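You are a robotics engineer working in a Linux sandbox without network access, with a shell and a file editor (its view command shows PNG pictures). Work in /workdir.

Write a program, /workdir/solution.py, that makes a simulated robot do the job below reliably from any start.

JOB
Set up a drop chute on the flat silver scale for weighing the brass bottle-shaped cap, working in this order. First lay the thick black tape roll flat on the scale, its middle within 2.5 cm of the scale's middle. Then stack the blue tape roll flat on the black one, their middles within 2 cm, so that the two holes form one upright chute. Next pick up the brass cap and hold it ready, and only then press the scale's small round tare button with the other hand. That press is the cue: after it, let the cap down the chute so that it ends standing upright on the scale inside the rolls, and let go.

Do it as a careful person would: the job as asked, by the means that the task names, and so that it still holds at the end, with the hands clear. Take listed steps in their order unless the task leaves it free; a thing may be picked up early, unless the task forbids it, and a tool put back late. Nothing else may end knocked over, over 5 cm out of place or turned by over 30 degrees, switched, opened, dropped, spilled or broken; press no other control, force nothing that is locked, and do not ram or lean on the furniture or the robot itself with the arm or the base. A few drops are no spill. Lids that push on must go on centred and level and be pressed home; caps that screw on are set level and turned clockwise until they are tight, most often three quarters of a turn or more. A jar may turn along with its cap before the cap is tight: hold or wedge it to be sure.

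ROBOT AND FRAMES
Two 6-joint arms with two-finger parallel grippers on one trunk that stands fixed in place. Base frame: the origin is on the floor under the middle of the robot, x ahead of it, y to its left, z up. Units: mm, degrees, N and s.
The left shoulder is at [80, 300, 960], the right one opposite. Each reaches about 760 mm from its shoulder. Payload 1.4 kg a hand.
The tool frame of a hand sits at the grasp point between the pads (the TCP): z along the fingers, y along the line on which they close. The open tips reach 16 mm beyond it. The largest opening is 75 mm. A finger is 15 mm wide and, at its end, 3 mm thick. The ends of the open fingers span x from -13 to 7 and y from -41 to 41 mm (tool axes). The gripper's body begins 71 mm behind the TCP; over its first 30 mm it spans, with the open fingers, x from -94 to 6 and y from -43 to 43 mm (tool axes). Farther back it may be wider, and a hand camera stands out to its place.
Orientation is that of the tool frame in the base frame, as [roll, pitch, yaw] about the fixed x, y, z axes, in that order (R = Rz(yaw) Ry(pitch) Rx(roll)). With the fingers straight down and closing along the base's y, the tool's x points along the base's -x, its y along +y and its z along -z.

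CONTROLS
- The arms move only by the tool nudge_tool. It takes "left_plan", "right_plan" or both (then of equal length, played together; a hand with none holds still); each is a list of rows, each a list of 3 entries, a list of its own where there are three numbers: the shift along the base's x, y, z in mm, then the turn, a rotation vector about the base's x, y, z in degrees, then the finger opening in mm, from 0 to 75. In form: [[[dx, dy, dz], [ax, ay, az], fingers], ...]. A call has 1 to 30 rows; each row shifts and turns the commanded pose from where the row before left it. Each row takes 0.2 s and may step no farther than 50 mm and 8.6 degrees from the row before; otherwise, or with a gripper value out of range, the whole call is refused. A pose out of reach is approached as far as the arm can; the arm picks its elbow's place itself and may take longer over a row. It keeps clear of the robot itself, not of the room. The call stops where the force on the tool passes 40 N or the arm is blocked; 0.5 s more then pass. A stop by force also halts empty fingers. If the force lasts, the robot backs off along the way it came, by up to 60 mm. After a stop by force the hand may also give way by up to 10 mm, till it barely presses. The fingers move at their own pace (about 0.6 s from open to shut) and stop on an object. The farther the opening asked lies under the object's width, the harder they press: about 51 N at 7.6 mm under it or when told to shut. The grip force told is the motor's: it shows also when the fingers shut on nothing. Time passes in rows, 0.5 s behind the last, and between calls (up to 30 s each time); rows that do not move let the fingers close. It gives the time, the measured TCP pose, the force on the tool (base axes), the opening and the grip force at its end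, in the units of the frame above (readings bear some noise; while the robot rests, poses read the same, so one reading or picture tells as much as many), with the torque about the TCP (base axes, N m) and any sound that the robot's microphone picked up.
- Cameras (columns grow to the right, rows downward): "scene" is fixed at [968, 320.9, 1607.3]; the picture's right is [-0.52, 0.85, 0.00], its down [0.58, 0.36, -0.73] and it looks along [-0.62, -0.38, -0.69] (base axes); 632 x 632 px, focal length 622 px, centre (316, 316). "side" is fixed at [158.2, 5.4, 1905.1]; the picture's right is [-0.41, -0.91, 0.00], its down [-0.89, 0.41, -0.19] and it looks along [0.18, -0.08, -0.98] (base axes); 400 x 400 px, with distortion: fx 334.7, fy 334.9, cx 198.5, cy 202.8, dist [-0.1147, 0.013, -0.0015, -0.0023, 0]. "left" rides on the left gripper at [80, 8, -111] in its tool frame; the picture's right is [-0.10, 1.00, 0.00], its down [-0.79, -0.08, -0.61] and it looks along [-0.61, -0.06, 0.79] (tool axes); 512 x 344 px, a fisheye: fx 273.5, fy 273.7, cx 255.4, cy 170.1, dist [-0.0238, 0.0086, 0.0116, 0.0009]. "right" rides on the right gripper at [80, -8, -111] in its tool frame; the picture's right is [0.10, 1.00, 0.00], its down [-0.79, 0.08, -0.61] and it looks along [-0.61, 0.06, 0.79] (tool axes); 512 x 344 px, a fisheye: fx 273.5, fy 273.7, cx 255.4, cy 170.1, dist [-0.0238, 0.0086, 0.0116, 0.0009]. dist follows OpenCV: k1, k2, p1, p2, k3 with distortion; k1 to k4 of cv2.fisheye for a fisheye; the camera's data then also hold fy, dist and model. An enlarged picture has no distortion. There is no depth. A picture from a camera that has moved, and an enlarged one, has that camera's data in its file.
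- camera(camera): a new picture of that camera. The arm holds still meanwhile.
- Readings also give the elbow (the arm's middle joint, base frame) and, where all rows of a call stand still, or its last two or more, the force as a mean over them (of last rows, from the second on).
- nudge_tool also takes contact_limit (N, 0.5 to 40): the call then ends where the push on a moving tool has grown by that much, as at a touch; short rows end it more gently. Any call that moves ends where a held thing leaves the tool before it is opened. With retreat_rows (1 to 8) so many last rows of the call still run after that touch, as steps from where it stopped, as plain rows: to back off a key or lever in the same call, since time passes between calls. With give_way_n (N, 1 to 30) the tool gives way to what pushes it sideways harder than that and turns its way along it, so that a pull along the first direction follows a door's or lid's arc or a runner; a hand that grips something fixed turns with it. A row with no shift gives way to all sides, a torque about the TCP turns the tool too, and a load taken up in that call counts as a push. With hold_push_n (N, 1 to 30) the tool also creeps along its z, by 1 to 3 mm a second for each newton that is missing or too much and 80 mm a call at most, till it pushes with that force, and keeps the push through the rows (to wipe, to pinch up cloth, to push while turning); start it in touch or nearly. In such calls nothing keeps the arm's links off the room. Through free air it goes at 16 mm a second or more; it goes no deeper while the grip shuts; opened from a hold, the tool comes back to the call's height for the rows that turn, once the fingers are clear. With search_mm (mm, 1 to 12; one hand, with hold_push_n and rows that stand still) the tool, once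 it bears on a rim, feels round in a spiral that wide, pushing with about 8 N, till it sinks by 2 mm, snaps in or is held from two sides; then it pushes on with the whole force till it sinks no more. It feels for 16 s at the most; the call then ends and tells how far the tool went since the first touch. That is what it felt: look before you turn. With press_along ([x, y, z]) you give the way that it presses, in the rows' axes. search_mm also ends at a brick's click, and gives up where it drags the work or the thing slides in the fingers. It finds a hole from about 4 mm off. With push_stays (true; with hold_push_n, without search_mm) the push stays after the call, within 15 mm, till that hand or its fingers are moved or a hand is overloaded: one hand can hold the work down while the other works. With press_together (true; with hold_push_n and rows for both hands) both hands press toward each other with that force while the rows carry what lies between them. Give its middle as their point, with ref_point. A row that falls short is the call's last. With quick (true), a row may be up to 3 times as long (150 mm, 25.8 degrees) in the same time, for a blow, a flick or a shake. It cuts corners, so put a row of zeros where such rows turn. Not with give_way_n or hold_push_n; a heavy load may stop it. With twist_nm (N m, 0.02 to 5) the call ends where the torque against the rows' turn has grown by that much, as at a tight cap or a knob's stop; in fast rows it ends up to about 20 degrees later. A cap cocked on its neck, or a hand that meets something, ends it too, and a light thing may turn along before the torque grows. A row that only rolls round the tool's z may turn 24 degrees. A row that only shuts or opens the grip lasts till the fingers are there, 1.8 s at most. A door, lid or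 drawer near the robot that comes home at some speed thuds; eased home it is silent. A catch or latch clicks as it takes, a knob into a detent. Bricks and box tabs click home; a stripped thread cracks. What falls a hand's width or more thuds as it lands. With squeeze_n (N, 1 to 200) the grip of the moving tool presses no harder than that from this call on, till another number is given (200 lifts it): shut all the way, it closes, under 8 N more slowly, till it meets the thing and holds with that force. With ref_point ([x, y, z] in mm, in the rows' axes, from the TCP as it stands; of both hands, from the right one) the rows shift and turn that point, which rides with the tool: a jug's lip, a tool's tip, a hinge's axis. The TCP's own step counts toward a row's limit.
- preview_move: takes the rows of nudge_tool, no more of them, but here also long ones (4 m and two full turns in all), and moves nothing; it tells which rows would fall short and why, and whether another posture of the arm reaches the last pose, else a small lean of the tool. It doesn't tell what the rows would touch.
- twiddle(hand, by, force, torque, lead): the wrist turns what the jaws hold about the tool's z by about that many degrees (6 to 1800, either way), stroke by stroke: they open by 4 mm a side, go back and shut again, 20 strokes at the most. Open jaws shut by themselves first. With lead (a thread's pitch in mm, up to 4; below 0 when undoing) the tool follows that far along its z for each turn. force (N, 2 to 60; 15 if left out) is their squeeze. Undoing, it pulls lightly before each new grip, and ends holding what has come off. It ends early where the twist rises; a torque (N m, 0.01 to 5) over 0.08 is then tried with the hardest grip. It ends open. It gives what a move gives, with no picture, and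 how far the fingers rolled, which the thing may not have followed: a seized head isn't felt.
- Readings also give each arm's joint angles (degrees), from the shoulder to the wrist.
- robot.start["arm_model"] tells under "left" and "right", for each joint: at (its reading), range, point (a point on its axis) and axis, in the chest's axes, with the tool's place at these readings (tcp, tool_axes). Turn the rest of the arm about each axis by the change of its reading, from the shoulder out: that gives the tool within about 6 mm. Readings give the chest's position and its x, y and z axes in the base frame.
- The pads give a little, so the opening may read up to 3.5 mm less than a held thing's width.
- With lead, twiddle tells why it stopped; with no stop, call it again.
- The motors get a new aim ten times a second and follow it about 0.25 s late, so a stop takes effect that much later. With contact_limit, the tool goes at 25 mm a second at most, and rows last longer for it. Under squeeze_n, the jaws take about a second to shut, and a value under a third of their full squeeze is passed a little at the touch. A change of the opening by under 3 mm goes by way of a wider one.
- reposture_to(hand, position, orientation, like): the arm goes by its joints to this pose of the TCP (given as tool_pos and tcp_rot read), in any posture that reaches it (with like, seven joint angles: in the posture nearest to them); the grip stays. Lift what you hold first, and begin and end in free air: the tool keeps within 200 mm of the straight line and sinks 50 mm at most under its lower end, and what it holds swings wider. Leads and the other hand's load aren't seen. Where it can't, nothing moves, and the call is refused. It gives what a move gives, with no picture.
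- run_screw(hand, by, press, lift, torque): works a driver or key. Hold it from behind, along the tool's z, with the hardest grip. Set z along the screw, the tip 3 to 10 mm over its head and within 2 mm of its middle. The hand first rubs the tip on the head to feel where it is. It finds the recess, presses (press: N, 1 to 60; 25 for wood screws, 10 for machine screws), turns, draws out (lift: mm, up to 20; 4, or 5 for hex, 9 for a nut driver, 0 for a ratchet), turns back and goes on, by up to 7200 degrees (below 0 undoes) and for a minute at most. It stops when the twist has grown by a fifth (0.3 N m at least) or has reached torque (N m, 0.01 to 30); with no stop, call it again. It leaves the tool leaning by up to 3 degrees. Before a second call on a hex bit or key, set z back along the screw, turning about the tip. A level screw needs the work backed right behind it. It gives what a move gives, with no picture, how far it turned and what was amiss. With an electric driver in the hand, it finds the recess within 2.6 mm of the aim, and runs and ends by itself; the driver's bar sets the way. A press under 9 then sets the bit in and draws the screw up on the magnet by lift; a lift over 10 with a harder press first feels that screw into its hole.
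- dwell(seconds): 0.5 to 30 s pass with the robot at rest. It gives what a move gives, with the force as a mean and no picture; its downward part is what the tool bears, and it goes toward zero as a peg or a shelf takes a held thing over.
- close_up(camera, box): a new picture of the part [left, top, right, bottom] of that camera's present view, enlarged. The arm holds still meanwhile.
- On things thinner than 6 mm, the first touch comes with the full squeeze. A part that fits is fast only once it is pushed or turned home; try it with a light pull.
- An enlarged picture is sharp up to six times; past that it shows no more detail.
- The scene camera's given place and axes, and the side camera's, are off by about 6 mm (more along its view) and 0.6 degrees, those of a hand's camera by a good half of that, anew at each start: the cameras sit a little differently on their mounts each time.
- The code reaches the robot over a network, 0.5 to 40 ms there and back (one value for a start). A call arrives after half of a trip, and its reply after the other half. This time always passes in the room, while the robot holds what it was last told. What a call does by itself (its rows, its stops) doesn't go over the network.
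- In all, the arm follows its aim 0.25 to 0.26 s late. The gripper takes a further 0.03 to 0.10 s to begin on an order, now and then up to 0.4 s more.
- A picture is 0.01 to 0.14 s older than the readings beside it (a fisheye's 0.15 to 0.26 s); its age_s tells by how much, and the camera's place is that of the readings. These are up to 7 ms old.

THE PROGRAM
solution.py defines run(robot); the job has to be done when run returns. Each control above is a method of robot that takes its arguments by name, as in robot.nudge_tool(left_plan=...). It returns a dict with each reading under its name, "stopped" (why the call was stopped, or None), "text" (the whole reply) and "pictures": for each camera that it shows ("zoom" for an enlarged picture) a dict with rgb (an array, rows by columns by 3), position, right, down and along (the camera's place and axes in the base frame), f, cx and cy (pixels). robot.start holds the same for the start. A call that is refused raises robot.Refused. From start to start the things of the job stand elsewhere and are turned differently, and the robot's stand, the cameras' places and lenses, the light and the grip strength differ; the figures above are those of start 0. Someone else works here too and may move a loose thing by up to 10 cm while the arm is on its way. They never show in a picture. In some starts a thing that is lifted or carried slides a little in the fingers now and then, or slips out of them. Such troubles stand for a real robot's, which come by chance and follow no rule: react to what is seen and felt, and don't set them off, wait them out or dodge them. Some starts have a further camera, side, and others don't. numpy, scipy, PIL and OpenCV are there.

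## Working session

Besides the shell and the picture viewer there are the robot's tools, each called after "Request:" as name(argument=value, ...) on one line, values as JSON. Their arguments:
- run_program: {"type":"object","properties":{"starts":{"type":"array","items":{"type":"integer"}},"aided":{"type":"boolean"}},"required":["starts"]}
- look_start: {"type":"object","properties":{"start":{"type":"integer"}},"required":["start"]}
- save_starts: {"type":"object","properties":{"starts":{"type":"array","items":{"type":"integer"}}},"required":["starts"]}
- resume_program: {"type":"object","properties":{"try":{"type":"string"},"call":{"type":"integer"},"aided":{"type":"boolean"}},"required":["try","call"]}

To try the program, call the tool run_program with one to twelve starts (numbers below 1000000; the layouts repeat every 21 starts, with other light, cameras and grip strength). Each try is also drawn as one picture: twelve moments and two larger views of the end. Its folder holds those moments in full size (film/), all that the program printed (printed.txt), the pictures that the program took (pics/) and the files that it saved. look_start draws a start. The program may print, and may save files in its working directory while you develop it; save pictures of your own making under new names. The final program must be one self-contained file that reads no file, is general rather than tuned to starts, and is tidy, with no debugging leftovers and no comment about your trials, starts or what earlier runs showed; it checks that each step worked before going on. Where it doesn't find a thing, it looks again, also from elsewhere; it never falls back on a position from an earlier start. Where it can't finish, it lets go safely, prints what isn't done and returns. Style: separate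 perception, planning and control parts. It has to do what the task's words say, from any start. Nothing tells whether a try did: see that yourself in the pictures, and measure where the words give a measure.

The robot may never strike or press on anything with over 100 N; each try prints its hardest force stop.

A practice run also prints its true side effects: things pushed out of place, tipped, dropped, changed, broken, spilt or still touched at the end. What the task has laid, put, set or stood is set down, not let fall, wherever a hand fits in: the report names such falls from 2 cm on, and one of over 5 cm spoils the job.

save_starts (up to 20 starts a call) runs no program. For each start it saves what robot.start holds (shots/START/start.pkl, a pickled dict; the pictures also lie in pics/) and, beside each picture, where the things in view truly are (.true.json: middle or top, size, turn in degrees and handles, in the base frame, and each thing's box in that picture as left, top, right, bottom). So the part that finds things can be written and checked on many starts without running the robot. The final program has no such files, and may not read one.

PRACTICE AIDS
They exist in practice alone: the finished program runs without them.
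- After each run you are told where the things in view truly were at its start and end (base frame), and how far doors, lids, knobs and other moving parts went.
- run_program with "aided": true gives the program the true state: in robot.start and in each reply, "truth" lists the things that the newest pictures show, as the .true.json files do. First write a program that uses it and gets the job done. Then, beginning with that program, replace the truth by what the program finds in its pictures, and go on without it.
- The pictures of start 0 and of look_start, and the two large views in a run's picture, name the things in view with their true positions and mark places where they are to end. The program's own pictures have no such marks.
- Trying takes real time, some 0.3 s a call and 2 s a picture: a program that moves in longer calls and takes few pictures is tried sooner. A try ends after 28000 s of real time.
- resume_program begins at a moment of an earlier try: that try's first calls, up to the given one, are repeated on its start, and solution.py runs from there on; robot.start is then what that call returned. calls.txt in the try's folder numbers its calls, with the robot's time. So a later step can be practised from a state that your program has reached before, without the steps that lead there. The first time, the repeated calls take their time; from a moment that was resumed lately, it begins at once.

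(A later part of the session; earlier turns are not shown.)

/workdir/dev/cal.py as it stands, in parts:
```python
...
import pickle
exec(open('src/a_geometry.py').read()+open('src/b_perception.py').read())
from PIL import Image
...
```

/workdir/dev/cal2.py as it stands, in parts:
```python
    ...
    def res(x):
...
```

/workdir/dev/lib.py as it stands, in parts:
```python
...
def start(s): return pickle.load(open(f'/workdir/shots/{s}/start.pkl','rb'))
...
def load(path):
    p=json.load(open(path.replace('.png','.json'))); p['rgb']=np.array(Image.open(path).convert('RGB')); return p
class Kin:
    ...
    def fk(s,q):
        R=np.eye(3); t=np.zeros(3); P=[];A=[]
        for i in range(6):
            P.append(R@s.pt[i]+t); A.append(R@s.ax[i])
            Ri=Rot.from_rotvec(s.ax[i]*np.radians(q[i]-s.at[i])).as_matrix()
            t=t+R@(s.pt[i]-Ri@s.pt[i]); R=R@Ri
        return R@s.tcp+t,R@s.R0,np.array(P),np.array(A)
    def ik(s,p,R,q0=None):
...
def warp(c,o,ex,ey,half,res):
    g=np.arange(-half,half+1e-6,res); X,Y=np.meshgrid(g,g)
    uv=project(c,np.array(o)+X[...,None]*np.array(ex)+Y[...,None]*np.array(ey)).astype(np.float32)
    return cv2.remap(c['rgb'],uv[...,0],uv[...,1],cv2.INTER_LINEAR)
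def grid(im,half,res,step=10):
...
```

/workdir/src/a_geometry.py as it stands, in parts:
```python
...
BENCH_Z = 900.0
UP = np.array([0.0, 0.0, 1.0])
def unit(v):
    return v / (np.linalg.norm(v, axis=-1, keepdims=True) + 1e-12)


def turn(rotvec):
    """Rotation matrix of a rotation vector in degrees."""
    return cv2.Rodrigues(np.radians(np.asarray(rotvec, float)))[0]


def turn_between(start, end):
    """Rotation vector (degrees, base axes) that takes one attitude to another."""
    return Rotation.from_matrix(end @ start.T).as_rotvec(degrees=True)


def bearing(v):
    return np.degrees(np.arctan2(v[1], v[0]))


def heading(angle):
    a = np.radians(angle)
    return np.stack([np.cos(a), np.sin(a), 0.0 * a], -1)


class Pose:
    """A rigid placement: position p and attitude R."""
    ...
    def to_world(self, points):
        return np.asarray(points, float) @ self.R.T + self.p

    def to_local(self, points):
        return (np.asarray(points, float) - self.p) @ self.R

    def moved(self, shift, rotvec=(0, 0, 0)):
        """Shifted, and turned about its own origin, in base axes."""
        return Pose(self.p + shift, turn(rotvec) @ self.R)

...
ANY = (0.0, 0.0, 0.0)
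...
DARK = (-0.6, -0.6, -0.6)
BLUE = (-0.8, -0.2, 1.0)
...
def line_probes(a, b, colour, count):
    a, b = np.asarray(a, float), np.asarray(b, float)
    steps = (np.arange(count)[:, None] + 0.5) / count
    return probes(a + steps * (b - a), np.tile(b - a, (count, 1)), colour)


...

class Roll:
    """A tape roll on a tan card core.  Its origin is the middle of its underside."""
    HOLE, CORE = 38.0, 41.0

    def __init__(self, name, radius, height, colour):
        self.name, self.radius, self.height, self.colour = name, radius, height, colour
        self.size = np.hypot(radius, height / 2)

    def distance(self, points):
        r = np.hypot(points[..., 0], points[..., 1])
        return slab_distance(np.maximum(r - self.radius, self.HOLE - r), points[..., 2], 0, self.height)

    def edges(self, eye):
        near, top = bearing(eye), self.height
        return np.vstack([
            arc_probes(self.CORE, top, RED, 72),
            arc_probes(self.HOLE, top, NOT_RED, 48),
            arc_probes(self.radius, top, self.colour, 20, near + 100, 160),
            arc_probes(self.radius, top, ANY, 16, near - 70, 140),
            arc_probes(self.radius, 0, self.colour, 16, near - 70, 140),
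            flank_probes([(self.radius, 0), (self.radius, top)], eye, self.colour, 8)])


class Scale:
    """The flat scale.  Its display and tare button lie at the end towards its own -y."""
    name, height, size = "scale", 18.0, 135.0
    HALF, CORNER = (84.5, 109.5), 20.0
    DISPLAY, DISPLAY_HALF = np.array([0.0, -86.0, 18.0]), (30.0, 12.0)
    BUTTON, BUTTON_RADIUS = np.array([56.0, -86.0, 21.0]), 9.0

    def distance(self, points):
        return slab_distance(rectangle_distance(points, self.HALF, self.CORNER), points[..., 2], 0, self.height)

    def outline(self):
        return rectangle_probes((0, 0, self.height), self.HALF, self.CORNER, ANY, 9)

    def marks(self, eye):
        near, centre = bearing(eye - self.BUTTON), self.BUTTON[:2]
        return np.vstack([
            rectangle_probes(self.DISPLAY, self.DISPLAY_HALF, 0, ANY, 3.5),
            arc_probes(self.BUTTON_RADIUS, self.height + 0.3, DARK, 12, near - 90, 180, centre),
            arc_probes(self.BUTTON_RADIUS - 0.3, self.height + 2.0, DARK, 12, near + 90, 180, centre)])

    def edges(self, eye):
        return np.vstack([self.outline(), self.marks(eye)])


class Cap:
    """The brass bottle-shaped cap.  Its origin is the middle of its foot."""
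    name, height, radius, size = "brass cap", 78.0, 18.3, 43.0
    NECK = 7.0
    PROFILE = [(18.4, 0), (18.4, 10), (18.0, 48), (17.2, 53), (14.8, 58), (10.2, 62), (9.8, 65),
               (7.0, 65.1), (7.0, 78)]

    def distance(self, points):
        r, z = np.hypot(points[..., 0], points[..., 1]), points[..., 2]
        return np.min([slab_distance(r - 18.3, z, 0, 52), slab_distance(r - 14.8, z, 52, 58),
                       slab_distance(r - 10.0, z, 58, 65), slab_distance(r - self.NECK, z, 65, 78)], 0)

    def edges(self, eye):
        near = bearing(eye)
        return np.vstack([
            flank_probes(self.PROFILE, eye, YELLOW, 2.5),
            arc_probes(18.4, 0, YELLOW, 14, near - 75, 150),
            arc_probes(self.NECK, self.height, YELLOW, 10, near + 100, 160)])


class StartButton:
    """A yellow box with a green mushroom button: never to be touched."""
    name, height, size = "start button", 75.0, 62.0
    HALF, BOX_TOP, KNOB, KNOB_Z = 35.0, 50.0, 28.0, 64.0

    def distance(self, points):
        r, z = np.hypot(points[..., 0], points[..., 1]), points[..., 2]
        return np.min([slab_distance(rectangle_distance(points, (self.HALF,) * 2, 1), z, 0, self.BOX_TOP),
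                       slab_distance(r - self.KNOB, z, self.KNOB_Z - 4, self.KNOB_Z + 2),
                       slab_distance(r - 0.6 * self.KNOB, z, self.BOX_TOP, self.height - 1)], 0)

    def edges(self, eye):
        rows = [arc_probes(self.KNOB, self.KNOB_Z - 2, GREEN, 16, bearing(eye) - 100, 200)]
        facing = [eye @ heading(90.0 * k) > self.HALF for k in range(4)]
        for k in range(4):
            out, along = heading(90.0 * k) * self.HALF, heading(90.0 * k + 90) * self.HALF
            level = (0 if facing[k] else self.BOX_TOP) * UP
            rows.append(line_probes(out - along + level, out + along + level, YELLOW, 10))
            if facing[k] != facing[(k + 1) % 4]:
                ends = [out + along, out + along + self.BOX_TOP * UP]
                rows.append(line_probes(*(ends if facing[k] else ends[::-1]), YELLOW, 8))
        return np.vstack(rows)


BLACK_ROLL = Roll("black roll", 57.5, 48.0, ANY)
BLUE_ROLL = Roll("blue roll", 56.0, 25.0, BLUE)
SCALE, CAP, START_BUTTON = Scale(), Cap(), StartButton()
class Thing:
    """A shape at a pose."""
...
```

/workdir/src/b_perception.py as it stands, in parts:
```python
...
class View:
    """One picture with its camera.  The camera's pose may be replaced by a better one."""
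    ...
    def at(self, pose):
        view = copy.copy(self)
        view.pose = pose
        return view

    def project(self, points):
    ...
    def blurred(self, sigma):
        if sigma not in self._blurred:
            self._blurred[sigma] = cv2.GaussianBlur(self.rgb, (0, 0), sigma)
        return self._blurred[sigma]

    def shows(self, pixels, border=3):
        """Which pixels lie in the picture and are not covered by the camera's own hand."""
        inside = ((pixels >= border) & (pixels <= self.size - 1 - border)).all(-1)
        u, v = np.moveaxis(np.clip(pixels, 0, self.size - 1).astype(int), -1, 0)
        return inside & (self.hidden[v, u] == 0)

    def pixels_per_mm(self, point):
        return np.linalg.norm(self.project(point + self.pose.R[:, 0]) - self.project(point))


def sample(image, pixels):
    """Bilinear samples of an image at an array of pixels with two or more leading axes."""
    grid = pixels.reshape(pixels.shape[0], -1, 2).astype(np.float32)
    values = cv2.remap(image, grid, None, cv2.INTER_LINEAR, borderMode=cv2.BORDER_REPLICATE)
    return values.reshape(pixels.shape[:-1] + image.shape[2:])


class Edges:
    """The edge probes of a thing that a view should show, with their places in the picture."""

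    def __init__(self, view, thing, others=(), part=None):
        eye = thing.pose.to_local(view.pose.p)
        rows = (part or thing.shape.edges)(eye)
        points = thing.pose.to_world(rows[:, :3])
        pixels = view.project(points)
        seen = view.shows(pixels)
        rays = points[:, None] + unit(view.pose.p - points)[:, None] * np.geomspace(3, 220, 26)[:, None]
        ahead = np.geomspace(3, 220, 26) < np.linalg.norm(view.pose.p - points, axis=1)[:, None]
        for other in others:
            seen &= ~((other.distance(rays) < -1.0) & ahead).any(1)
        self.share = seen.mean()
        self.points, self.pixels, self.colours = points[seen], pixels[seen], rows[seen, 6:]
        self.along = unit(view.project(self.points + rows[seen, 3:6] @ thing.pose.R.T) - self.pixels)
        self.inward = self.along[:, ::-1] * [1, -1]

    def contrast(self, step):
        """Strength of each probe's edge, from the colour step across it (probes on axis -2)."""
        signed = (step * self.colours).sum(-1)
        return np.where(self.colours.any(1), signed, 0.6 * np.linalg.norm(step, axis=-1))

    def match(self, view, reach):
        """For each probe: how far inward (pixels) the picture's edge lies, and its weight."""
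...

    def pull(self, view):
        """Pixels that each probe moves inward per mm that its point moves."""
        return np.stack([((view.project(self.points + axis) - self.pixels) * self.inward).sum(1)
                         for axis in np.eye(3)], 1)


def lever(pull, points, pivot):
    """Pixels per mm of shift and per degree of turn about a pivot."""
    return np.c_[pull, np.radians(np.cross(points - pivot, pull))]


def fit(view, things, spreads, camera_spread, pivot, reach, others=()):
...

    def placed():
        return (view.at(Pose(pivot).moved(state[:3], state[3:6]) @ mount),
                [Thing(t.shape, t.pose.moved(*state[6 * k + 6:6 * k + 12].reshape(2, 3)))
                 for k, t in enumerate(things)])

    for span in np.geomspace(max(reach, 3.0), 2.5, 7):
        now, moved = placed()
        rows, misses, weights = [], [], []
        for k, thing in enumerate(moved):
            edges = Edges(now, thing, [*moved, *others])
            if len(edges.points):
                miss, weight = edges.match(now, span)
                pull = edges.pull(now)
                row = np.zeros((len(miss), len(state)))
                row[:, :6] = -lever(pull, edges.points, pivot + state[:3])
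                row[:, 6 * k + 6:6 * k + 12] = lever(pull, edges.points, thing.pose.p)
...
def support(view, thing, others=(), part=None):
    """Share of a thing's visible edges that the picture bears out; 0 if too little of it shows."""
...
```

```bash
cd /workdir; cat >> dev/cal2.py <<'E'
E
sed -i 's/for mode in (0,1,2):/for mode in (2,):/; s/^    r=res(x); print.*/    r=res(x); qh=k.ik(np.array([306,300*(1 if side=="left" else -1),885.]),np.diag([-1.,1,-1]))[0]; print(s,side,[(k.fk(q+x[:6])[0]-k.fk(q)[0]+x[18:21]).round(1) for q in (k.at,qh)])/' dev/cal2.py; python3 dev/cal2.py
cat > dev/fing.py <<'E'
import sys; sys.path.insert(0,'dev')
from lib import *
def W(pic,r,side):
    p=np.array(r[side+'_tool_pos']); R=Rot.from_euler('xyz',r[side+'_tcp_rot'],degrees=True).as_matrix()
    return warp(pic,p+R@[6.5,0,0],R[:,1],R[:,2],80,1/6).astype(float)
a=[]
for s in range(40):
    d=start(s)
    for side in ('left','right'): a.append(W(d['pictures'][side],d,side))
A=np.median(a,0)
b=[]
for s in (19,4,13):
    for tag,side,r,pic in pickle.load(open(f'runs/006_start{s}/log.pkl','rb'))[2]:
        if tag!='prof' and r[side+'_width']<2: b.append(W(pic,r,side))
B=np.median(b,0)
Image.fromarray(np.hstack([grid((255*np.clip(x/160,0,1)**.7).astype(np.uint8),80,1/6)[:640] for x in (A,B)])).save('dev/v.png')
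E
python3 dev/fing.py
```

```text
19 left [array([ 0.9, -7.8,  2.5]), array([-2.2,  1.7,  2.6])]
19 right [array([ -9.2, -15.2,  -2.2]), array([ 0.5, -2.7, -4.2])]
4 left [array([-2.5, -1.2, -1.8]), array([-2. , -1.3, -1.8])]
4 right [array([-3.8, -1.9,  0.8]), array([-3.7, -2. ,  1.1])]
13 left [array([-4.7,  6.3,  2.1]), array([-2. ,  1.6,  0.7])]
13 right [array([-2.4,  1.6,  0.3]), array([-0.9, -0.5, -0.5])]
bash:  1671 Killed                     python3 dev/fing.py
```

View /workdir/dev/v.png

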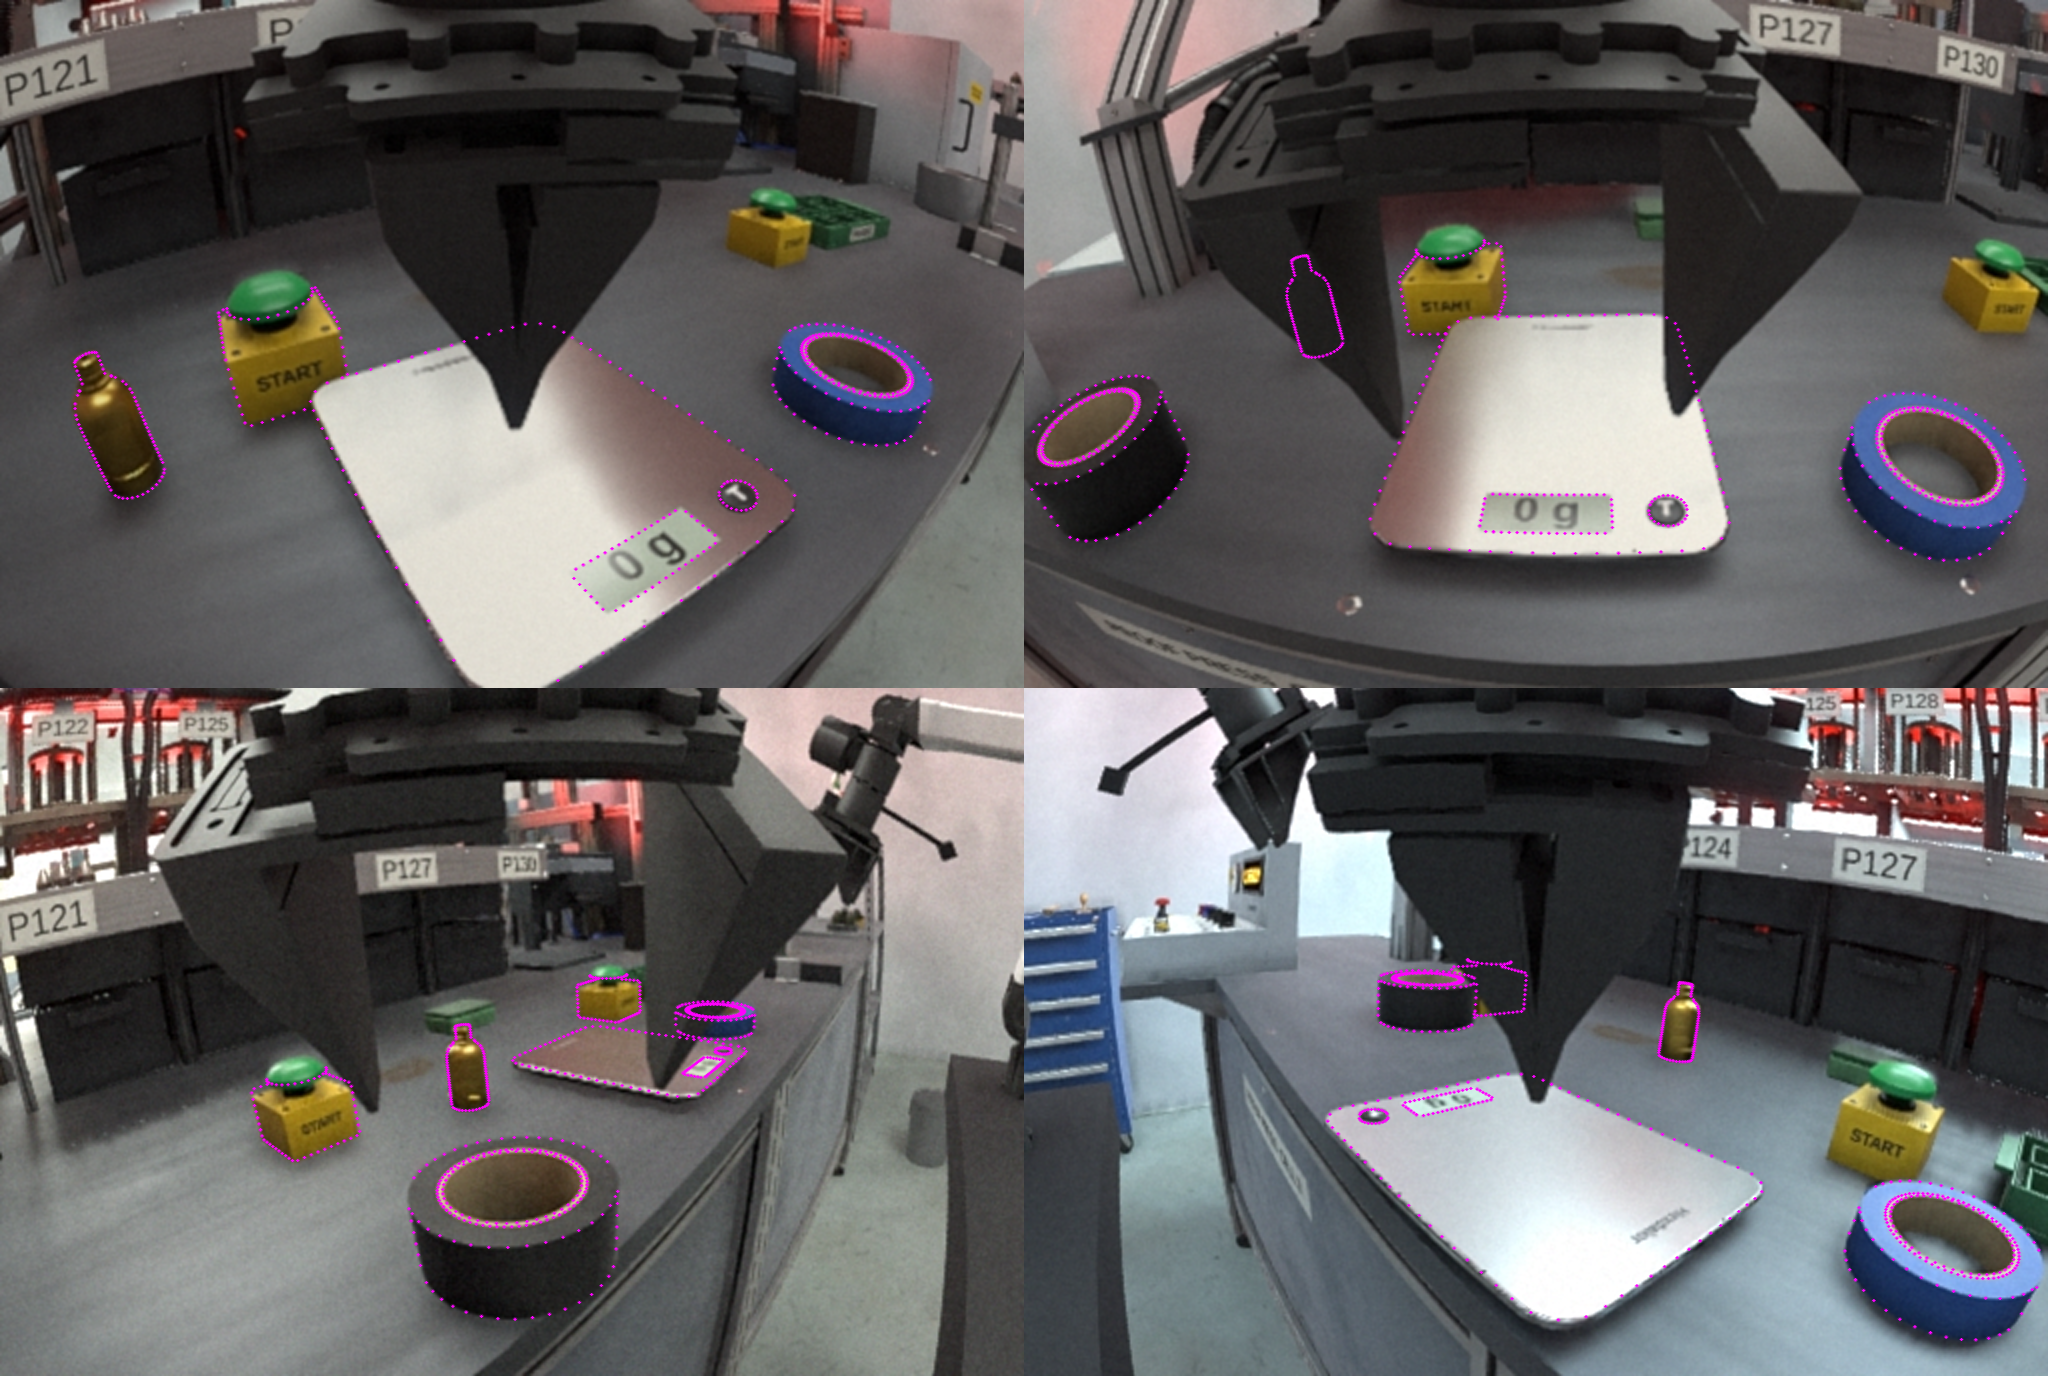

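```bash
cd /workdir; sed -i 's/,80,1\/6).astype(float)/,80,1\/6)[:640]/; s/np.median(\([ab]\),0)/np.sort(np.array(\1),0)[len(\1)\/\/2]/' dev/fing.py; python3 dev/fing.py && echo ok
```

```text
ok
```

View /workdir/dev/v.png

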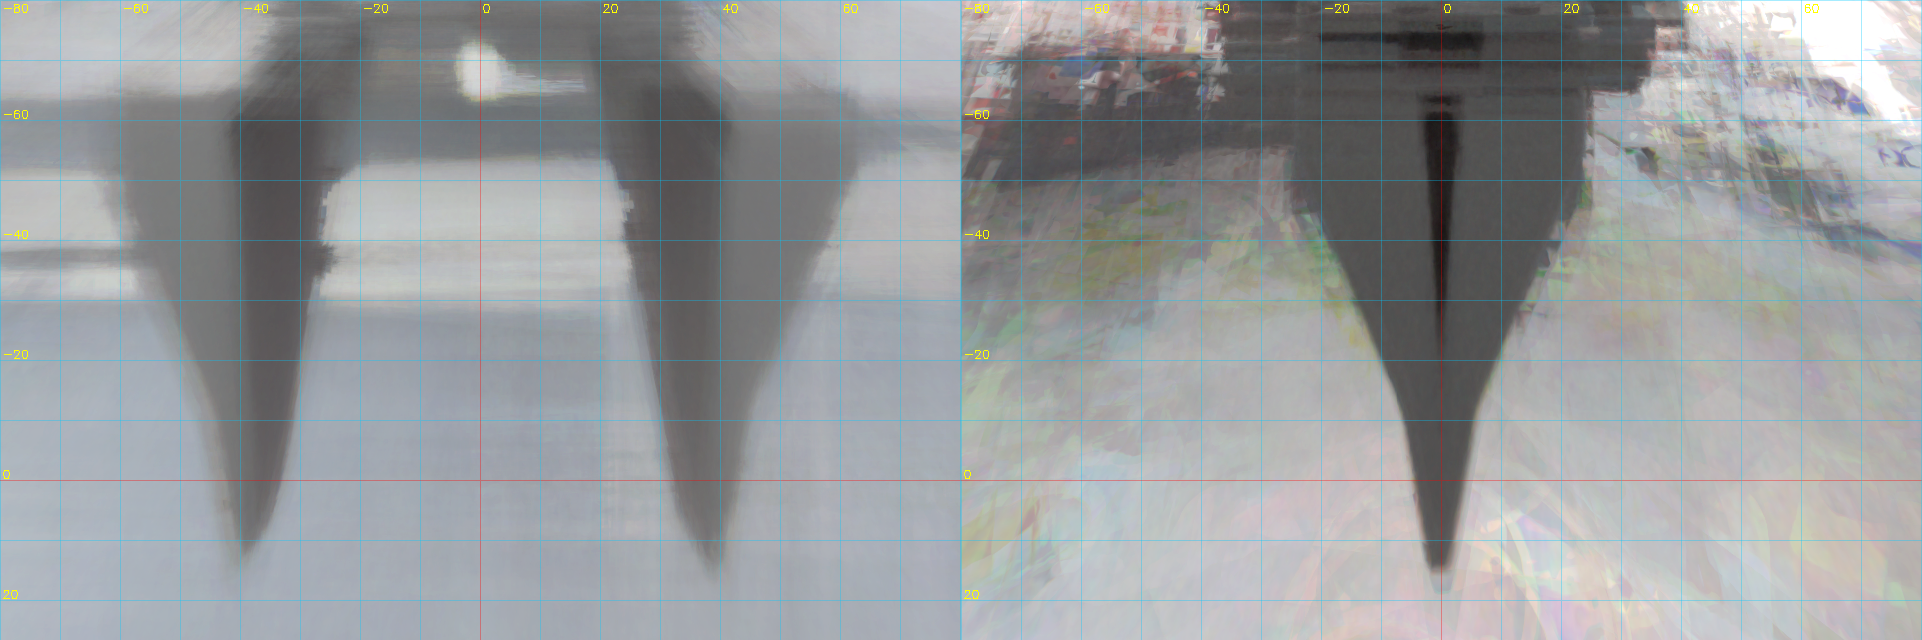

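```bash
cd /workdir; python3 - <<'E'
s=open('src/a_geometry.py').read()
# colour checks
s=s.replace('''class Roll:
    """A tape roll on a tan card core.  Its origin is the middle of its underside."""
    HOLE, CORE = 38.0, 41.0

    def __init__(self, name, radius, height, colour):
        self.name, self.radius, self.height, self.colour = name, radius, height, colour
        self.size = np.hypot(radius, height / 2)
''','''def ring_points(radius, z, count):
    return radius * heading(np.arange(count) * 360.0 / count) + z * UP


# Every shape has a name, a height and a size (the radius of a ball that holds it), a signed
# distance, its edge probes, and a patch of surface whose warmth, (red - blue) / (red + blue),
# must lie in a given range.

class Roll:
    """A tape roll on a tan card core.  Its origin is the middle of its underside."""
    HOLE, CORE = 38.0, 41.0

    def __init__(self, name, radius, height, colour, warmth):
        self.name, self.radius, self.height, self.colour = name, radius, height, colour
        self.size = np.hypot(radius, height / 2)
        self.patch, self.warmth = ring_points(49, height, 24), warmth
        self.hull = np.vstack([ring_points(r, z, 32) for r, z in
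                               [(radius, 0), (radius, height / 2), (radius, height), (48, 0), (self.HOLE, 0)]])
''')
s=s.replace('''    BUTTON, BUTTON_RADIUS = np.array([56.0, -86.0, 21.0]), 9.0
''','''    BUTTON, BUTTON_RADIUS = np.array([56.0, -86.0, 21.0]), 9.0
    patch, warmth = ring_points(78, 18, 24), (-0.3, 0.4)
''')
s=s.replace('''               (7.0, 65.1), (7.0, 78)]
''','''               (7.0, 65.1), (7.0, 78)]
    patch, warmth = np.outer(np.linspace(12, 55, 12), UP), (0.25, 1.0)
    hull = np.vstack([ring_points(r, z, 16) for r, z in
                      [(9, 0), (18.4, 0), (18.4, 12), (18.3, 24), (18.2, 36), (18, 48), (14.8, 58), (7, 78)]])
''')
s=s.replace('''    HALF, BOX_TOP, KNOB, KNOB_Z = 35.0, 50.0, 28.0, 64.0
''','''    HALF, BOX_TOP, KNOB, KNOB_Z = 35.0, 50.0, 28.0, 64.0
    patch, warmth = ring_points(30, 20, 16), (0.25, 1.0)
''')
s=s.replace('''Roll("black roll", 57.5, 48.0, ANY)''','''Roll("black roll", 57.5, 48.0, ANY, (-0.25, 0.25))''').replace('''Roll("blue roll", 56.0, 25.0, BLUE)''','''Roll("blue roll", 56.0, 25.0, BLUE, (-1.0, -0.25))''')
s+='''def box_points(xs, ys, zs, spacing):
    """Points on the faces of a box with the given extents."""
    axes = [np.linspace(a, b, int(np.ceil(abs(b - a) / spacing)) + 1) for a, b in (xs, ys, zs)]
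    grid = np.stack(np.meshgrid(*axes), -1).reshape(-1, 3)
    return grid[((grid == grid.min(0)) | (grid == grid.max(0))).any(1)]


class Hand:
    """The gripper at one opening, in its tool frame.

    A finger is a wedge: flat on the camera's side (x = FACE), flaring out behind.  Whenever
    the hand leans forward, the corner TIP is the fingers' lowest point.
    """
    name, height, size = "hand", 0.0, 70.0
    FACE = 6.5
    TIP = np.array([FACE, 0.0, 15.5])
    # Cross sections of a finger: z, x of its back edge, thickness.
    SECTIONS = np.array([(-71, -94, 24), (-57, -92, 24), (-48, -64, 23.5), (-36, -46, 17.8), (-20, -32, 10),
                         (-11, -24.5, 6), (4, -12, 3.6), (15.5, -4.5, 1.8)])
    BODY = box_points((-94, 6), (-43, 43), (-101, -71), 15)
    WRIST = box_points((-74, -14), (-30, 30), (-200, -101), 25)
    CAMERA = np.vstack([box_points((-14, 76), (-9, 9), (-127, -116), 18),
                        box_points((-11, 11), (-19, 19), (-11, 11), 13) @ turn([0, 37.6, 0]) + [87, 0, -121]])

    def __init__(self, opening):
        self.opening = opening

    def finger(self, side, zs):
        """The four corners of a finger's cross sections: pad front, pad back, outer back, outer front."""
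        zs = np.asarray(zs, float)
        back, thick = (np.interp(zs, self.SECTIONS[:, 0], self.SECTIONS[:, k]) for k in (1, 2))
        front, pad = np.full_like(zs, self.FACE), np.full_like(zs, side * self.opening / 2)
        outer = pad + side * thick
        return np.stack([np.c_[x, y, zs] for x, y in [(front, pad), (back, pad), (back, outer), (front, outer)]])

    def finger_points(self):
        zs = np.r_[np.linspace(15.5, -30, 14), np.linspace(-36, -71, 6)]
        return np.vstack([self.finger(side, zs).reshape(-1, 3) for side in (1, -1)])

    def convex_parts(self):
        fingers = [self.finger(side, np.linspace(a, b, 4)).reshape(-1, 3) for side in (1, -1)
                   for a, b in [(15.5, -11), (-11, -45), (-45, -71)]]
        return fingers + [self.BODY, self.WRIST]

    def edges(self, eye):
        """The fingers' outline as the hand's own camera sees it."""
        rows = []
        for side in (1, -1):
            corners = self.finger(side, [-46, -36, -20, -11, 4, 14.5, 15.5])
            lines = [(a, b, 2.0) for a, b in zip(corners[3, :5], corners[3, 1:6])]
            lines.append((corners[3, 6], corners[0, 6], 0.3))
            if self.opening > 40:
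                lines += [(a, b, 3.0) for a, b in zip(corners[1, 4:1:-1], corners[1, 3:0:-1])]
            for a, b, spacing in lines:
                rows.append(line_probes(*(a, b)[::side], DARK, int(np.linalg.norm(b - a) / spacing)))
        return np.vstack(rows)


def axis_turns(axis, angles):
    """Rotation matrices about one axis for an array of angles."""
    k = np.cross(np.eye(3), axis)
    a = np.radians(angles)[..., None, None]
    return np.eye(3) + np.sin(a) * k + (1 - np.cos(a)) * (k @ k)


class Chain:
    """Kinematics of one arm as its readings tell it.  All methods take stacks of postures."""
    JOINTS = [0, 1, 3, 4, 5, 6]

    def __init__(self, model, chest):
        self.at, self.limits = (np.array(model[key])[self.JOINTS] for key in ("at", "range"))
        self.points = chest.to_world(np.array(model["point"])[self.JOINTS])
        self.axes = unit(np.array(model["axis"])[self.JOINTS]) @ chest.R.T
        self.tool = chest @ Pose(model["tcp"], Rotation.from_matrix(np.transpose(model["tool_axes"])).as_matrix())
        self.shoulder = self.points[0]

    def forward(self, q):
        """Tool positions and attitudes, and the joints' points and axes."""
        R, shift = np.broadcast_to(np.eye(3), q.shape[:-1] + (3, 3)), np.zeros(q.shape[:-1] + (3,))
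        points, axes = [], []
        for k, (point, axis) in enumerate(zip(self.points, self.axes)):
            points.append(R @ point + shift)
            axes.append(R @ axis)
            R = R @ axis_turns(axis, q[..., k] - self.at[k])
            shift = points[-1] - R @ point
        return R @ self.tool.p + shift, R @ self.tool.R, np.stack(points, -2), np.stack(axes, -2)

    def pose(self, q):
        return Pose(*self.forward(q)[:2])

    def inverse(self, p, R):
        """Elbow-up postures for a stack of tool poses, and whether each pose was reached."""
        q = np.tile([0.0, 25.0, 75.0, 55.0, 90.0, 0.0], (len(p), 1))
        q[:, 0] = bearing((p - 150 * R[:, :, 2] - self.shoulder).T) * self.axes[0, 2]
        for _ in range(14):
            now, attitude, points, axes = self.forward(q)
            twist = 0.5 * np.cross(attitude, R, axis=1).sum(2)
            miss = np.c_[p - now, 200 * twist]
            slope = np.concatenate([np.cross(axes, now[:, None] - points), 200 * axes], 2)
            step = np.degrees(np.linalg.solve(slope @ slope.transpose(0, 2, 1) + 30 * np.eye(6),
                                              slope @ miss[:, :, None])[:, :, 0])
            q += step * np.minimum(1, 25 / (np.abs(step).max(1, keepdims=True) + 1e-9))
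            q[:, 2] = np.maximum(q[:, 2], 4.0)
        return q, (np.linalg.norm(miss, axis=1) < 0.5) & (np.einsum("kij,kij->k", attitude, R) > 2.9)

    def slack(self, q):
        """Degrees to the nearest joint limit; an almost straight elbow counts as a limit."""
        slack = np.minimum(q - self.limits[:, 0], self.limits[:, 1] - q).min(-1)
        return np.minimum(slack, (q[..., 2] - 12) / 2)


def attitude(azimuth, tilt):
    """Tool attitude with level fingers that lean by tilt from straight down towards azimuth."""
    return (axis_turns(UP, np.asarray(azimuth, float)) @ axis_turns(np.array([0, -1.0, 0]), np.asarray(tilt, float))
            @ np.diag([-1.0, 1.0, -1.0]))


'''
open('src/a_geometry.py','w').write(s)

s=open('src/b_perception.py').read()
i=s.index('def lever(')
s=s[:i]
s=s.replace('''    def pixels_per_mm(self, point):''','''    def hide(self, parts, margin):
        """Mark the picture as covered by these convex clouds of points, and by a margin (mm) more."""
        for points in parts:
            points = points[self.pose.to_local(points)[:, 2] > 10]
            if len(points) > 2:
                hull = cv2.convexHull(np.round(self.project(points)).astype(np.int32))
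                nearest = points[np.linalg.norm(points - self.pose.p, axis=1).argmax()]
                cv2.fillConvexPoly(self.hidden, hull, 1)
                cv2.polylines(self.hidden, [hull], True, 1, int(2 * margin * self.pixels_per_mm(nearest)) + 2)

    def pixels_per_mm(self, point):''').replace("covered by the camera's own hand","covered by the robot").replace('nearest','farthest')
s=s.replace('''        rays = points[:, None] + unit(view.pose.p - points)[:, None] * np.geomspace(3, 220, 26)[:, None]
        ahead = np.geomspace(3, 220, 26) < np.linalg.norm(view.pose.p - points, axis=1)[:, None]
        for other in others:
            seen &= ~((other.distance(rays) < -1.0) & ahead).any(1)
''','''        for other in others:
            seen &= ~blocks(other, points, view.pose.p)
''')
s=s.replace('''class Edges:''','''def blocks(thing, points, eye):
    """For each point, whether the thing stands between it and the eye."""
    ways, lengths = unit(eye - points), np.linalg.norm(eye - points, axis=1)
    nearest = ((thing.middle - points) * ways).sum(1)
    near = np.linalg.norm(points + nearest[:, None] * ways - thing.middle, axis=1) < thing.shape.size
    first = np.maximum(nearest - thing.shape.size, 2.0)[near]
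    last = np.minimum(nearest + thing.shape.size, lengths)[near]
    steps = first[:, None] + (last - first)[:, None] * np.linspace(0, 1, 24) ** 1.4
    inside = thing.distance(points[near, None] + steps[..., None] * ways[near, None]) < -0.7
    near[near] = inside.any(1) & (last > first)
    return near


class Edges:''')
s=s.replace('''        self.inward = self.along[:, ::-1] * [1, -1]
''','''        self.inward = self.along[:, ::-1] * [1, -1]
        self.enough = self.share >= 0.2 and len(self.points) >= 16
''')
s=s.replace('''    def pull(self, view):
        """Pixels that each probe moves inward per mm that its point moves."""
        return np.stack([((view.project(self.points + axis) - self.pixels) * self.inward).sum(1)
                         for axis in np.eye(3)], 1)
''','''    def slopes(self, view):
        """How each probe's pixel moves per mm along the base axes: probes by 3 by 2."""
        return view.project(self.points[:, None] + np.eye(3)) - self.pixels[:, None]

    def scores(self, view, shifts, grain):
        """How well the outline suits the picture, blurred to a grain, after each shift (mm)."""
        pixels = self.pixels + np.einsum("sk,nkp->snp", shifts, self.slopes(view))
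        image, gap = view.blurred(0.7 * grain), grain * self.inward
        strength = self.contrast(sample(image, pixels + gap) - sample(image, pixels - gap))
        shown = view.shows(pixels)
        return (np.tanh(strength / 0.06) * shown).sum(1) / (shown.sum(1) + 0.25 * len(self.points) / self.share)
''')
s+='''def support(view, thing, others=()):
    """Share of a thing's visible edges that the picture bears out; None if too little of it shows."""
    edges = Edges(view, thing, others)
    if not edges.enough:
        return None
    slack = max(1.1, 0.7 * view.pixels_per_mm(thing.middle))
    miss, weight = edges.match(view, 3 * slack)
    return float(np.mean(weight * (np.abs(miss) < slack)))


def has_its_colour(view, thing):
    pixels = view.project(thing.pose.to_world(thing.shape.patch))
    shown = view.shows(pixels)
    red, _, blue = sample(view.blurred(0.7), pixels[None])[0].T
    warmth = (red - blue) / (red + blue + 0.04)
    low, high = thing.shape.warmth
    return not shown.any() or np.mean(((warmth > low) & (warmth < high))[shown]) > 0.45


def square_grid(half, step):
    line = np.arange(-np.ceil(half / step), np.ceil(half / step) + 1) * step
    return np.stack(np.meshgrid(line, line), -1).reshape(-1, 2)


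def slide(view, thing, reach, others=()):
    """Slide a thing across the line of sight by up to reach (mm); give the shift that suits best."""
    scale = view.pixels_per_mm(thing.middle)
    grain = float(np.clip(round(1.3 * scale), 1, 6))
    sight = thing.middle - view.pose.p
    across = unit(np.cross(sight, view.pose.R[:, 1]))
    shifts = square_grid(reach, max(grain / scale, reach / 24)) @ [across, unit(np.cross(sight, across))]
    best = (-np.inf, np.zeros(3))
    for farther in np.linspace(-0.6, 0.6, 5) * reach:
        trial = Thing(thing.shape, thing.pose.moved(farther * unit(sight)))
        edges = Edges(view, trial, [trial, *others])
        if edges.enough:
            scores = edges.scores(view, shifts, grain) - 0.04 * ((shifts ** 2).sum(1) + farther ** 2) / reach ** 2
            if scores.max() > best[0]:
                best = (scores.max(), shifts[scores.argmax()] + farther * unit(sight))
    return best[1]


def sweep(view, shape, stances, others, count):
    """Try a shape all over the bench in each stance (its pose at x = y = 0); give the best places."""
    tile, step = 80.0, 5.0 if shape is SCALE else 3.2
    shifts = np.c_[square_grid(tile / 2, step), np.zeros(len(square_grid(tile / 2, step)))]
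    found = []
    for x, y in itertools.product(np.arange(320, 881, tile), np.arange(-640, 641, tile)):
        if not view.shows(view.project(shifts[::20] + [x, y, BENCH_Z + shape.height])).any():
            continue
        grain = float(np.clip(round(1.2 * step * view.pixels_per_mm(np.array([x, y, BENCH_Z]))) / 2, 1, 8))
        for stance in stances:
            thing = Thing(shape, stance.moved([x, y, 0]))
            edges = Edges(view, thing, [] if shape is SCALE else [thing], getattr(shape, "outline", None))
            if edges.enough:
                scores = edges.scores(view, shifts, grain)
                found.append((scores.max(), Thing(shape, thing.pose.moved(shifts[scores.argmax()]))))
    best = []
    for _, thing in sorted(found, key=lambda entry: -entry[0]):
        if (len(best) < count and has_its_colour(view, thing)
                and all(np.linalg.norm(thing.middle - other.middle) > 12 for other in best)
                and all(other.distance(thing.middle) > 0 for other in others)):
            best.append(thing)
    return best


def lever(pull, points, pivot):
    """Pixels per mm of shift and per degree of turn about a pivot, from pixels per mm."""
    return np.c_[pull, np.radians(np.cross(points - pivot, pull))]


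def fit_edges(placed, basis, seed, reach, others=()):
    """Find the unknowns for which the things' edges lie on the picture's.

    The unknowns are scaled to be standard normal beforehand.  placed(unknowns) gives the view and
    the things; basis tells how the unknowns shift and turn the camera and each thing.  Returns the
    unknowns and the information that the picture gave about them.
    """
    unknowns, information = seed.copy(), np.zeros((len(seed), len(seed)))
    for span in np.geomspace(max(reach, 2.0), 1.5, 6):
        view, things = placed(unknowns)
        rows, misses, weights, spans = [], [], [], []
        for thing, moves in zip(things, basis[1:]):
            edges = Edges(view, thing, [t for t in (*things, *others) if not isinstance(t.shape, Hand)])
            if edges.enough:
                grain = max(1.0, 0.6 * view.pixels_per_mm(thing.middle))
                miss, weight = edges.match(view, span * grain + 1)
                pull = np.einsum("nkp,np->nk", edges.slopes(view), edges.inward)
                rows.append((lever(pull, edges.points, thing.pose.p) @ moves
                             - lever(pull, edges.points, view.pose.p) @ basis[0]) / grain)
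                misses.append(miss / grain)
                weights.append(weight)
        if not rows:
            break
        rows, misses, weights = np.vstack(rows), np.concatenate(misses), np.concatenate(weights)
        step = np.zeros(len(seed))
        for tolerance in np.geomspace(span, max(0.8, span / 4), 4):
            w = 0.25 * weights / (1 + ((misses - rows @ step) / tolerance) ** 2) ** 2
            information = rows.T @ (rows * w[:, None])
            step = np.linalg.solve(information + np.eye(len(seed)), rows.T @ (w * misses) - unknowns)
        unknowns += step
    return unknowns, information


def fit_alone(view, thing, spread, others):
    """Fit one thing to a picture whose camera is taken as known; give it with its support."""
    def placed(unknowns):
        return view, [Thing(thing.shape, thing.pose.moved(*(unknowns * spread).reshape(2, 3)))]

    unknowns, _ = fit_edges(placed, [np.zeros((6, 6)), np.diag(spread)], np.zeros(6), 5.0, others)
    fitted = placed(unknowns)[1][0]
    return support(view, fitted, [fitted, *others]) or 0.0, fitted


def stances(shape, level):
    """The ways in which a shape can stand on a level, as far as its outline tells them apart."""
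    turns = {SCALE: range(0, 180, 6), START_BUTTON: range(0, 90, 15)}.get(shape, [0])
    return [Pose(level * UP, turn(angle * UP)) for angle in turns]


def search(view, shape, poses, others):
    """Look for a shape all over one picture; give (support, thing) pairs, the best first."""
    candidates = sweep(view, shape, poses, others, 6)
    if shape is SCALE:
        candidates += [Thing(shape, thing.pose.moved(0, 180 * UP)) for thing in candidates]
    fits = [fit_alone(view, thing, np.array([8, 8, 5, 1, 1, 6.0]), others) for thing in candidates]
    return sorted((f for f in fits if has_its_colour(view, f[1])), key=lambda f: -f[0])


'''
s=s.replace("rows, misses, weights, spans = [], [], [], []","rows, misses, weights = [], [], []")
open('src/b_perception.py','w').write(s)
s=open('src/a_geometry.py').read()
s=s.replace('def outline(self):','def outline(self, eye):').replace('self.outline(),','self.outline(eye),')
open('src/a_geometry.py','w').write(s)
E
cat > dev/common.py <<'E'
import sys,os,pickle,glob,json,time
os.environ['OMP_NUM_THREADS']='1'; os.environ['OPENBLAS_NUM_THREADS']='1'
exec(''.join(open(f).read() for f in sorted(glob.glob('/workdir/src/*.py'))))
cv2.setNumThreads(1)
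from PIL import Image
np.set_printoptions(suppress=True,linewidth=200,precision=1)
def start(s): return pickle.load(open(f'/workdir/shots/{s}/start.pkl','rb'))
def truth(s):
    T={}
    for k in (s%21,s%21+21,s):
      for f in glob.glob(f'/workdir/shots/{k}/pics/*.true.json'):
        for t in json.load(open(f))['things']: T[t['name']]=t
    return T
def true_things(T):
    o={}
    for n,s in [('duct tape',BLACK_ROLL),('masking tape',BLUE_ROLL),('parts scale',SCALE),('brass master cap',CAP)]:
        if n in T: o[n]=Thing(s,Pose([*T[n]['centre'][:2],T[n]['foot_top_z'][0]],turn([0,0,T[n]['yaw']])))
    for n in ['left start button','right start button']:
        if n in T: o[n]=Thing(START_BUTTON,Pose([*T[n]['centre'][:2],900]))
    return o
def draw(view,things,z=2,flip=False):
    rgb=view.rgb.copy(); rgb[view.hidden>0,1]+=.08
    im=cv2.resize((np.clip(rgb,0,1)*255).astype(np.uint8),None,fx=z,fy=z,interpolation=cv2.INTER_CUBIC)
    for t in things:
        e=Edges(view,t,[x for x in things if not isinstance(x.shape,Hand)])
        for p in e.pixels: cv2.circle(im,tuple(np.round(((p+.5)*z-.5)*8).astype(int)),8,(255,0,255),-1,cv2.LINE_AA,3)
    return np.ascontiguousarray(im[::-1,::-1]) if flip else im
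E
cat > dev/det.py <<'E'
exec(open('dev/common.py').read())
from multiprocessing import Pool
cam=sys.argv[1]
def job(s):
    d=start(s); T=true_things(truth(s)); 
    if cam not in d['pictures']: return f'{s} none'
    v=View(d['pictures'][cam]); o=f'{s:2d}'; t0=time.time()
    for shape in (BLACK_ROLL,BLUE_ROLL,SCALE,CAP,START_BUTTON):
        r=search(v,shape,stances(shape,900),[])
        tr=[t for t in T.values() if t.shape is shape]
        def ok(t): return any(np.linalg.norm(t.pose.p-x.pose.p)<35 and (shape is not SCALE or abs(turn_between(t.pose.R,x.pose.R)[2])<5) for x in tr)
        def near(t): return any(np.linalg.norm(t.pose.p-x.pose.p)<45 for x in tr) and shape is not SCALE
        g=max([a for a,t in r if ok(t)],default=0); b=max([a for a,t in r if not ok(t) and not near(t)],default=0)
        o+=f' | {shape.name[:5]} {g:.2f} {b:.2f}'+('!!' if g<b+.05 or g<.45 else '  ')
    return o+f' {time.time()-t0:.0f}s'
with Pool(2) as p:
    for o in p.imap(job,range(int(sys.argv[2]),int(sys.argv[3]))): print(o,flush=True)
E
time python3 dev/det.py scene 0 40
```

```text
 0 | black 1.00 0.42   | blue  0.97 0.00   | scale 1.00 0.53   | brass 0.68 0.35   | start 0.74 0.00   12s
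 1 | black 0.99 0.43   | blue  1.00 0.00   | scale 0.91 0.48   | brass 0.51 0.38   | start 0.76 0.56   13s
 2 | black 0.94 0.34   | blue  0.98 0.00   | scale 0.87 0.45   | brass 0.68 0.26   | start 0.83 0.31   17s
 3 | black 1.00 0.55   | blue  0.98 0.00   | scale 1.00 0.85   | brass 0.84 0.48   | start 0.80 0.75   18s
 4 | black 0.97 0.22   | blue  0.99 0.00   | scale 0.99 0.52   | brass 0.87 0.32   | start 0.62 0.00   10s
 5 | black 0.98 0.22   | blue  0.98 0.00   | scale 0.81 0.44   | brass 0.84 0.36   | start 0.00 0.51!! 10s
 6 | black 0.88 0.45   | blue  0.97 0.00   | scale 0.73 0.78!! | brass 0.77 0.37   | start 0.69 0.66!! 16s
 7 | black 0.99 0.21   | blue  1.00 0.00   | scale 0.83 0.54   | brass 0.72 0.34   | start 0.62 0.31   14s
 8 | black 0.97 0.43   | blue  0.99 0.00   | scale 0.78 0.53   | brass 0.72 0.36   | start 0.72 0.24   14s
 9 | black 1.00 0.33   | blue  0.99 0.00   | scale 0.98 0.53   | brass 0.61 0.44   | start 0.44 0.60!! 14s
10 | black 1.00 0.49   | blue  1.00 0.00   | scale 0.94 0.83   | brass 0.84 0.51   | start 0.74 0.25   12s
11 | black 0.90 0.43   | blue  0.99 0.00   | scale 0.73 0.89!! | brass 0.75 0.35   | start 0.62 0.15   13s
12 | black 1.00 0.49   | blue  0.97 0.00   | scale 0.94 0.55   | brass 0.67 0.39   | start 0.72 0.71!! 17s
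13 | black 0.97 0.29   | blue  0.99 0.00   | scale 0.91 0.77   | brass 0.78 0.32   | start 0.77 0.79!! 11s
14 | black 1.00 0.22   | blue  1.00 0.00   | scale 0.88 0.53   | brass 0.86 0.24   | start 0.86 0.00   10s
15 | black 0.88 0.50   | blue  0.71 0.00   | scale 0.73 0.67   | brass 0.50 0.34   | start 0.58 0.47   11s
16 | black 0.99 0.22   | blue  1.00 0.00   | scale 0.98 0.62   | brass 0.70 0.32   | start 0.00 0.61!! 12s
17 | black 0.94 0.29   | blue  0.98 0.11   | scale 0.85 0.77   | brass 0.73 0.38   | start 0.72 0.72!! 15s
18 | black 0.98 0.18   | blue  0.98 0.00   | scale 0.80 0.75   | brass 0.84 0.41   | start 0.85 0.17   13s
19 | black 0.98 0.30   | blue  1.00 0.16   | scale 0.97 0.50   | brass 0.88 0.56   | start 0.81 0.25   11s
20 | black 0.67 0.34   | blue  0.99 0.00   | scale 0.91 0.54   | brass 0.79 0.40   | start 0.00 0.78!! 14s
21 | black 0.93 0.37   | blue  0.98 0.00   | scale 0.94 0.53   | brass 0.52 0.40   | start 0.78 0.27   16s
22 | black 1.00 0.42   | blue  1.00 0.00   | scale 1.00 0.66   | brass 0.85 0.36   | start 0.69 0.65!! 12s
23 | black 0.97 0.23   | blue  0.97 0.00   | scale 0.83 0.40   | brass 0.74 0.35   | start 0.70 0.43   9s
24 | black 0.99 0.45   | blue  0.96 0.00   | scale 0.73 0.63   | brass 0.70 0.42   | start 0.65 0.72!! 17s
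25 | black 0.80 0.25   | blue  0.99 0.00   | scale 0.80 0.42   | brass 0.68 0.36   | start 0.76 0.27   15s
26 | black 0.92 0.30   | blue  0.99 0.07   | scale 0.90 0.69   | brass 0.82 0.39   | start 0.65 0.58   13s
27 | black 0.99 0.43   | blue  1.00 0.00   | scale 0.93 0.70   | brass 0.70 0.36   | start 0.75 0.78!! 14s
28 | black 0.98 0.25   | blue  1.00 0.00   | scale 0.87 0.52   | brass 0.60 0.28   | start 0.60 0.19   15s
29 | black 0.97 0.55   | blue  1.00 0.00   | scale 0.99 0.54   | brass 0.47 0.32   | start 0.81 0.00   15s
30 | black 1.00 0.40   | blue  0.93 0.00   | scale 0.97 0.62   | brass 0.90 0.38   | start 0.72 0.63   20s
31 | black 0.99 0.20   | blue  0.99 0.00   | scale 0.98 0.54   | brass 0.76 0.39   | start 0.87 0.28   15s
32 | black 0.98 0.31   | blue  0.99 0.00   | scale 0.99 0.53   | brass 0.79 0.42   | start 0.86 0.00   18s
33 | black 0.99 0.21   | blue  0.99 0.00   | scale 0.94 0.53   | brass 0.65 0.30   | start 0.00 0.52!! 11s
34 | black 0.99 0.40   | blue  1.00 0.00   | scale 0.98 0.53   | brass 0.71 0.35   | start 0.77 0.74!! 16s
35 | black 0.97 0.37   | blue  0.84 0.00   | scale 0.80 0.59   | brass 0.64 0.28   | start 0.83 0.00   12s
36 | black 1.00 0.39   | blue  0.97 0.00   | scale 0.83 0.78   | brass 0.61 0.33   | start 0.55 0.00   13s
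37 | black 0.97 0.23   | blue  1.00 0.00   | scale 0.81 0.62   | brass 0.66 0.29   | start 0.00 0.55!! 11s
38 | black 0.98 0.44   | blue  0.97 0.00   | scale 1.00 0.63   | brass 0.77 0.33   | start 0.79 0.65   12s
39 | black 0.95 0.26   | blue  0.97 0.00   | scale 0.99 0.54   | brass 0.78 0.36   | start 0.80 0.00   16s
real	4m35.200s
user	9m2.698s
sys	0m0.408s
```

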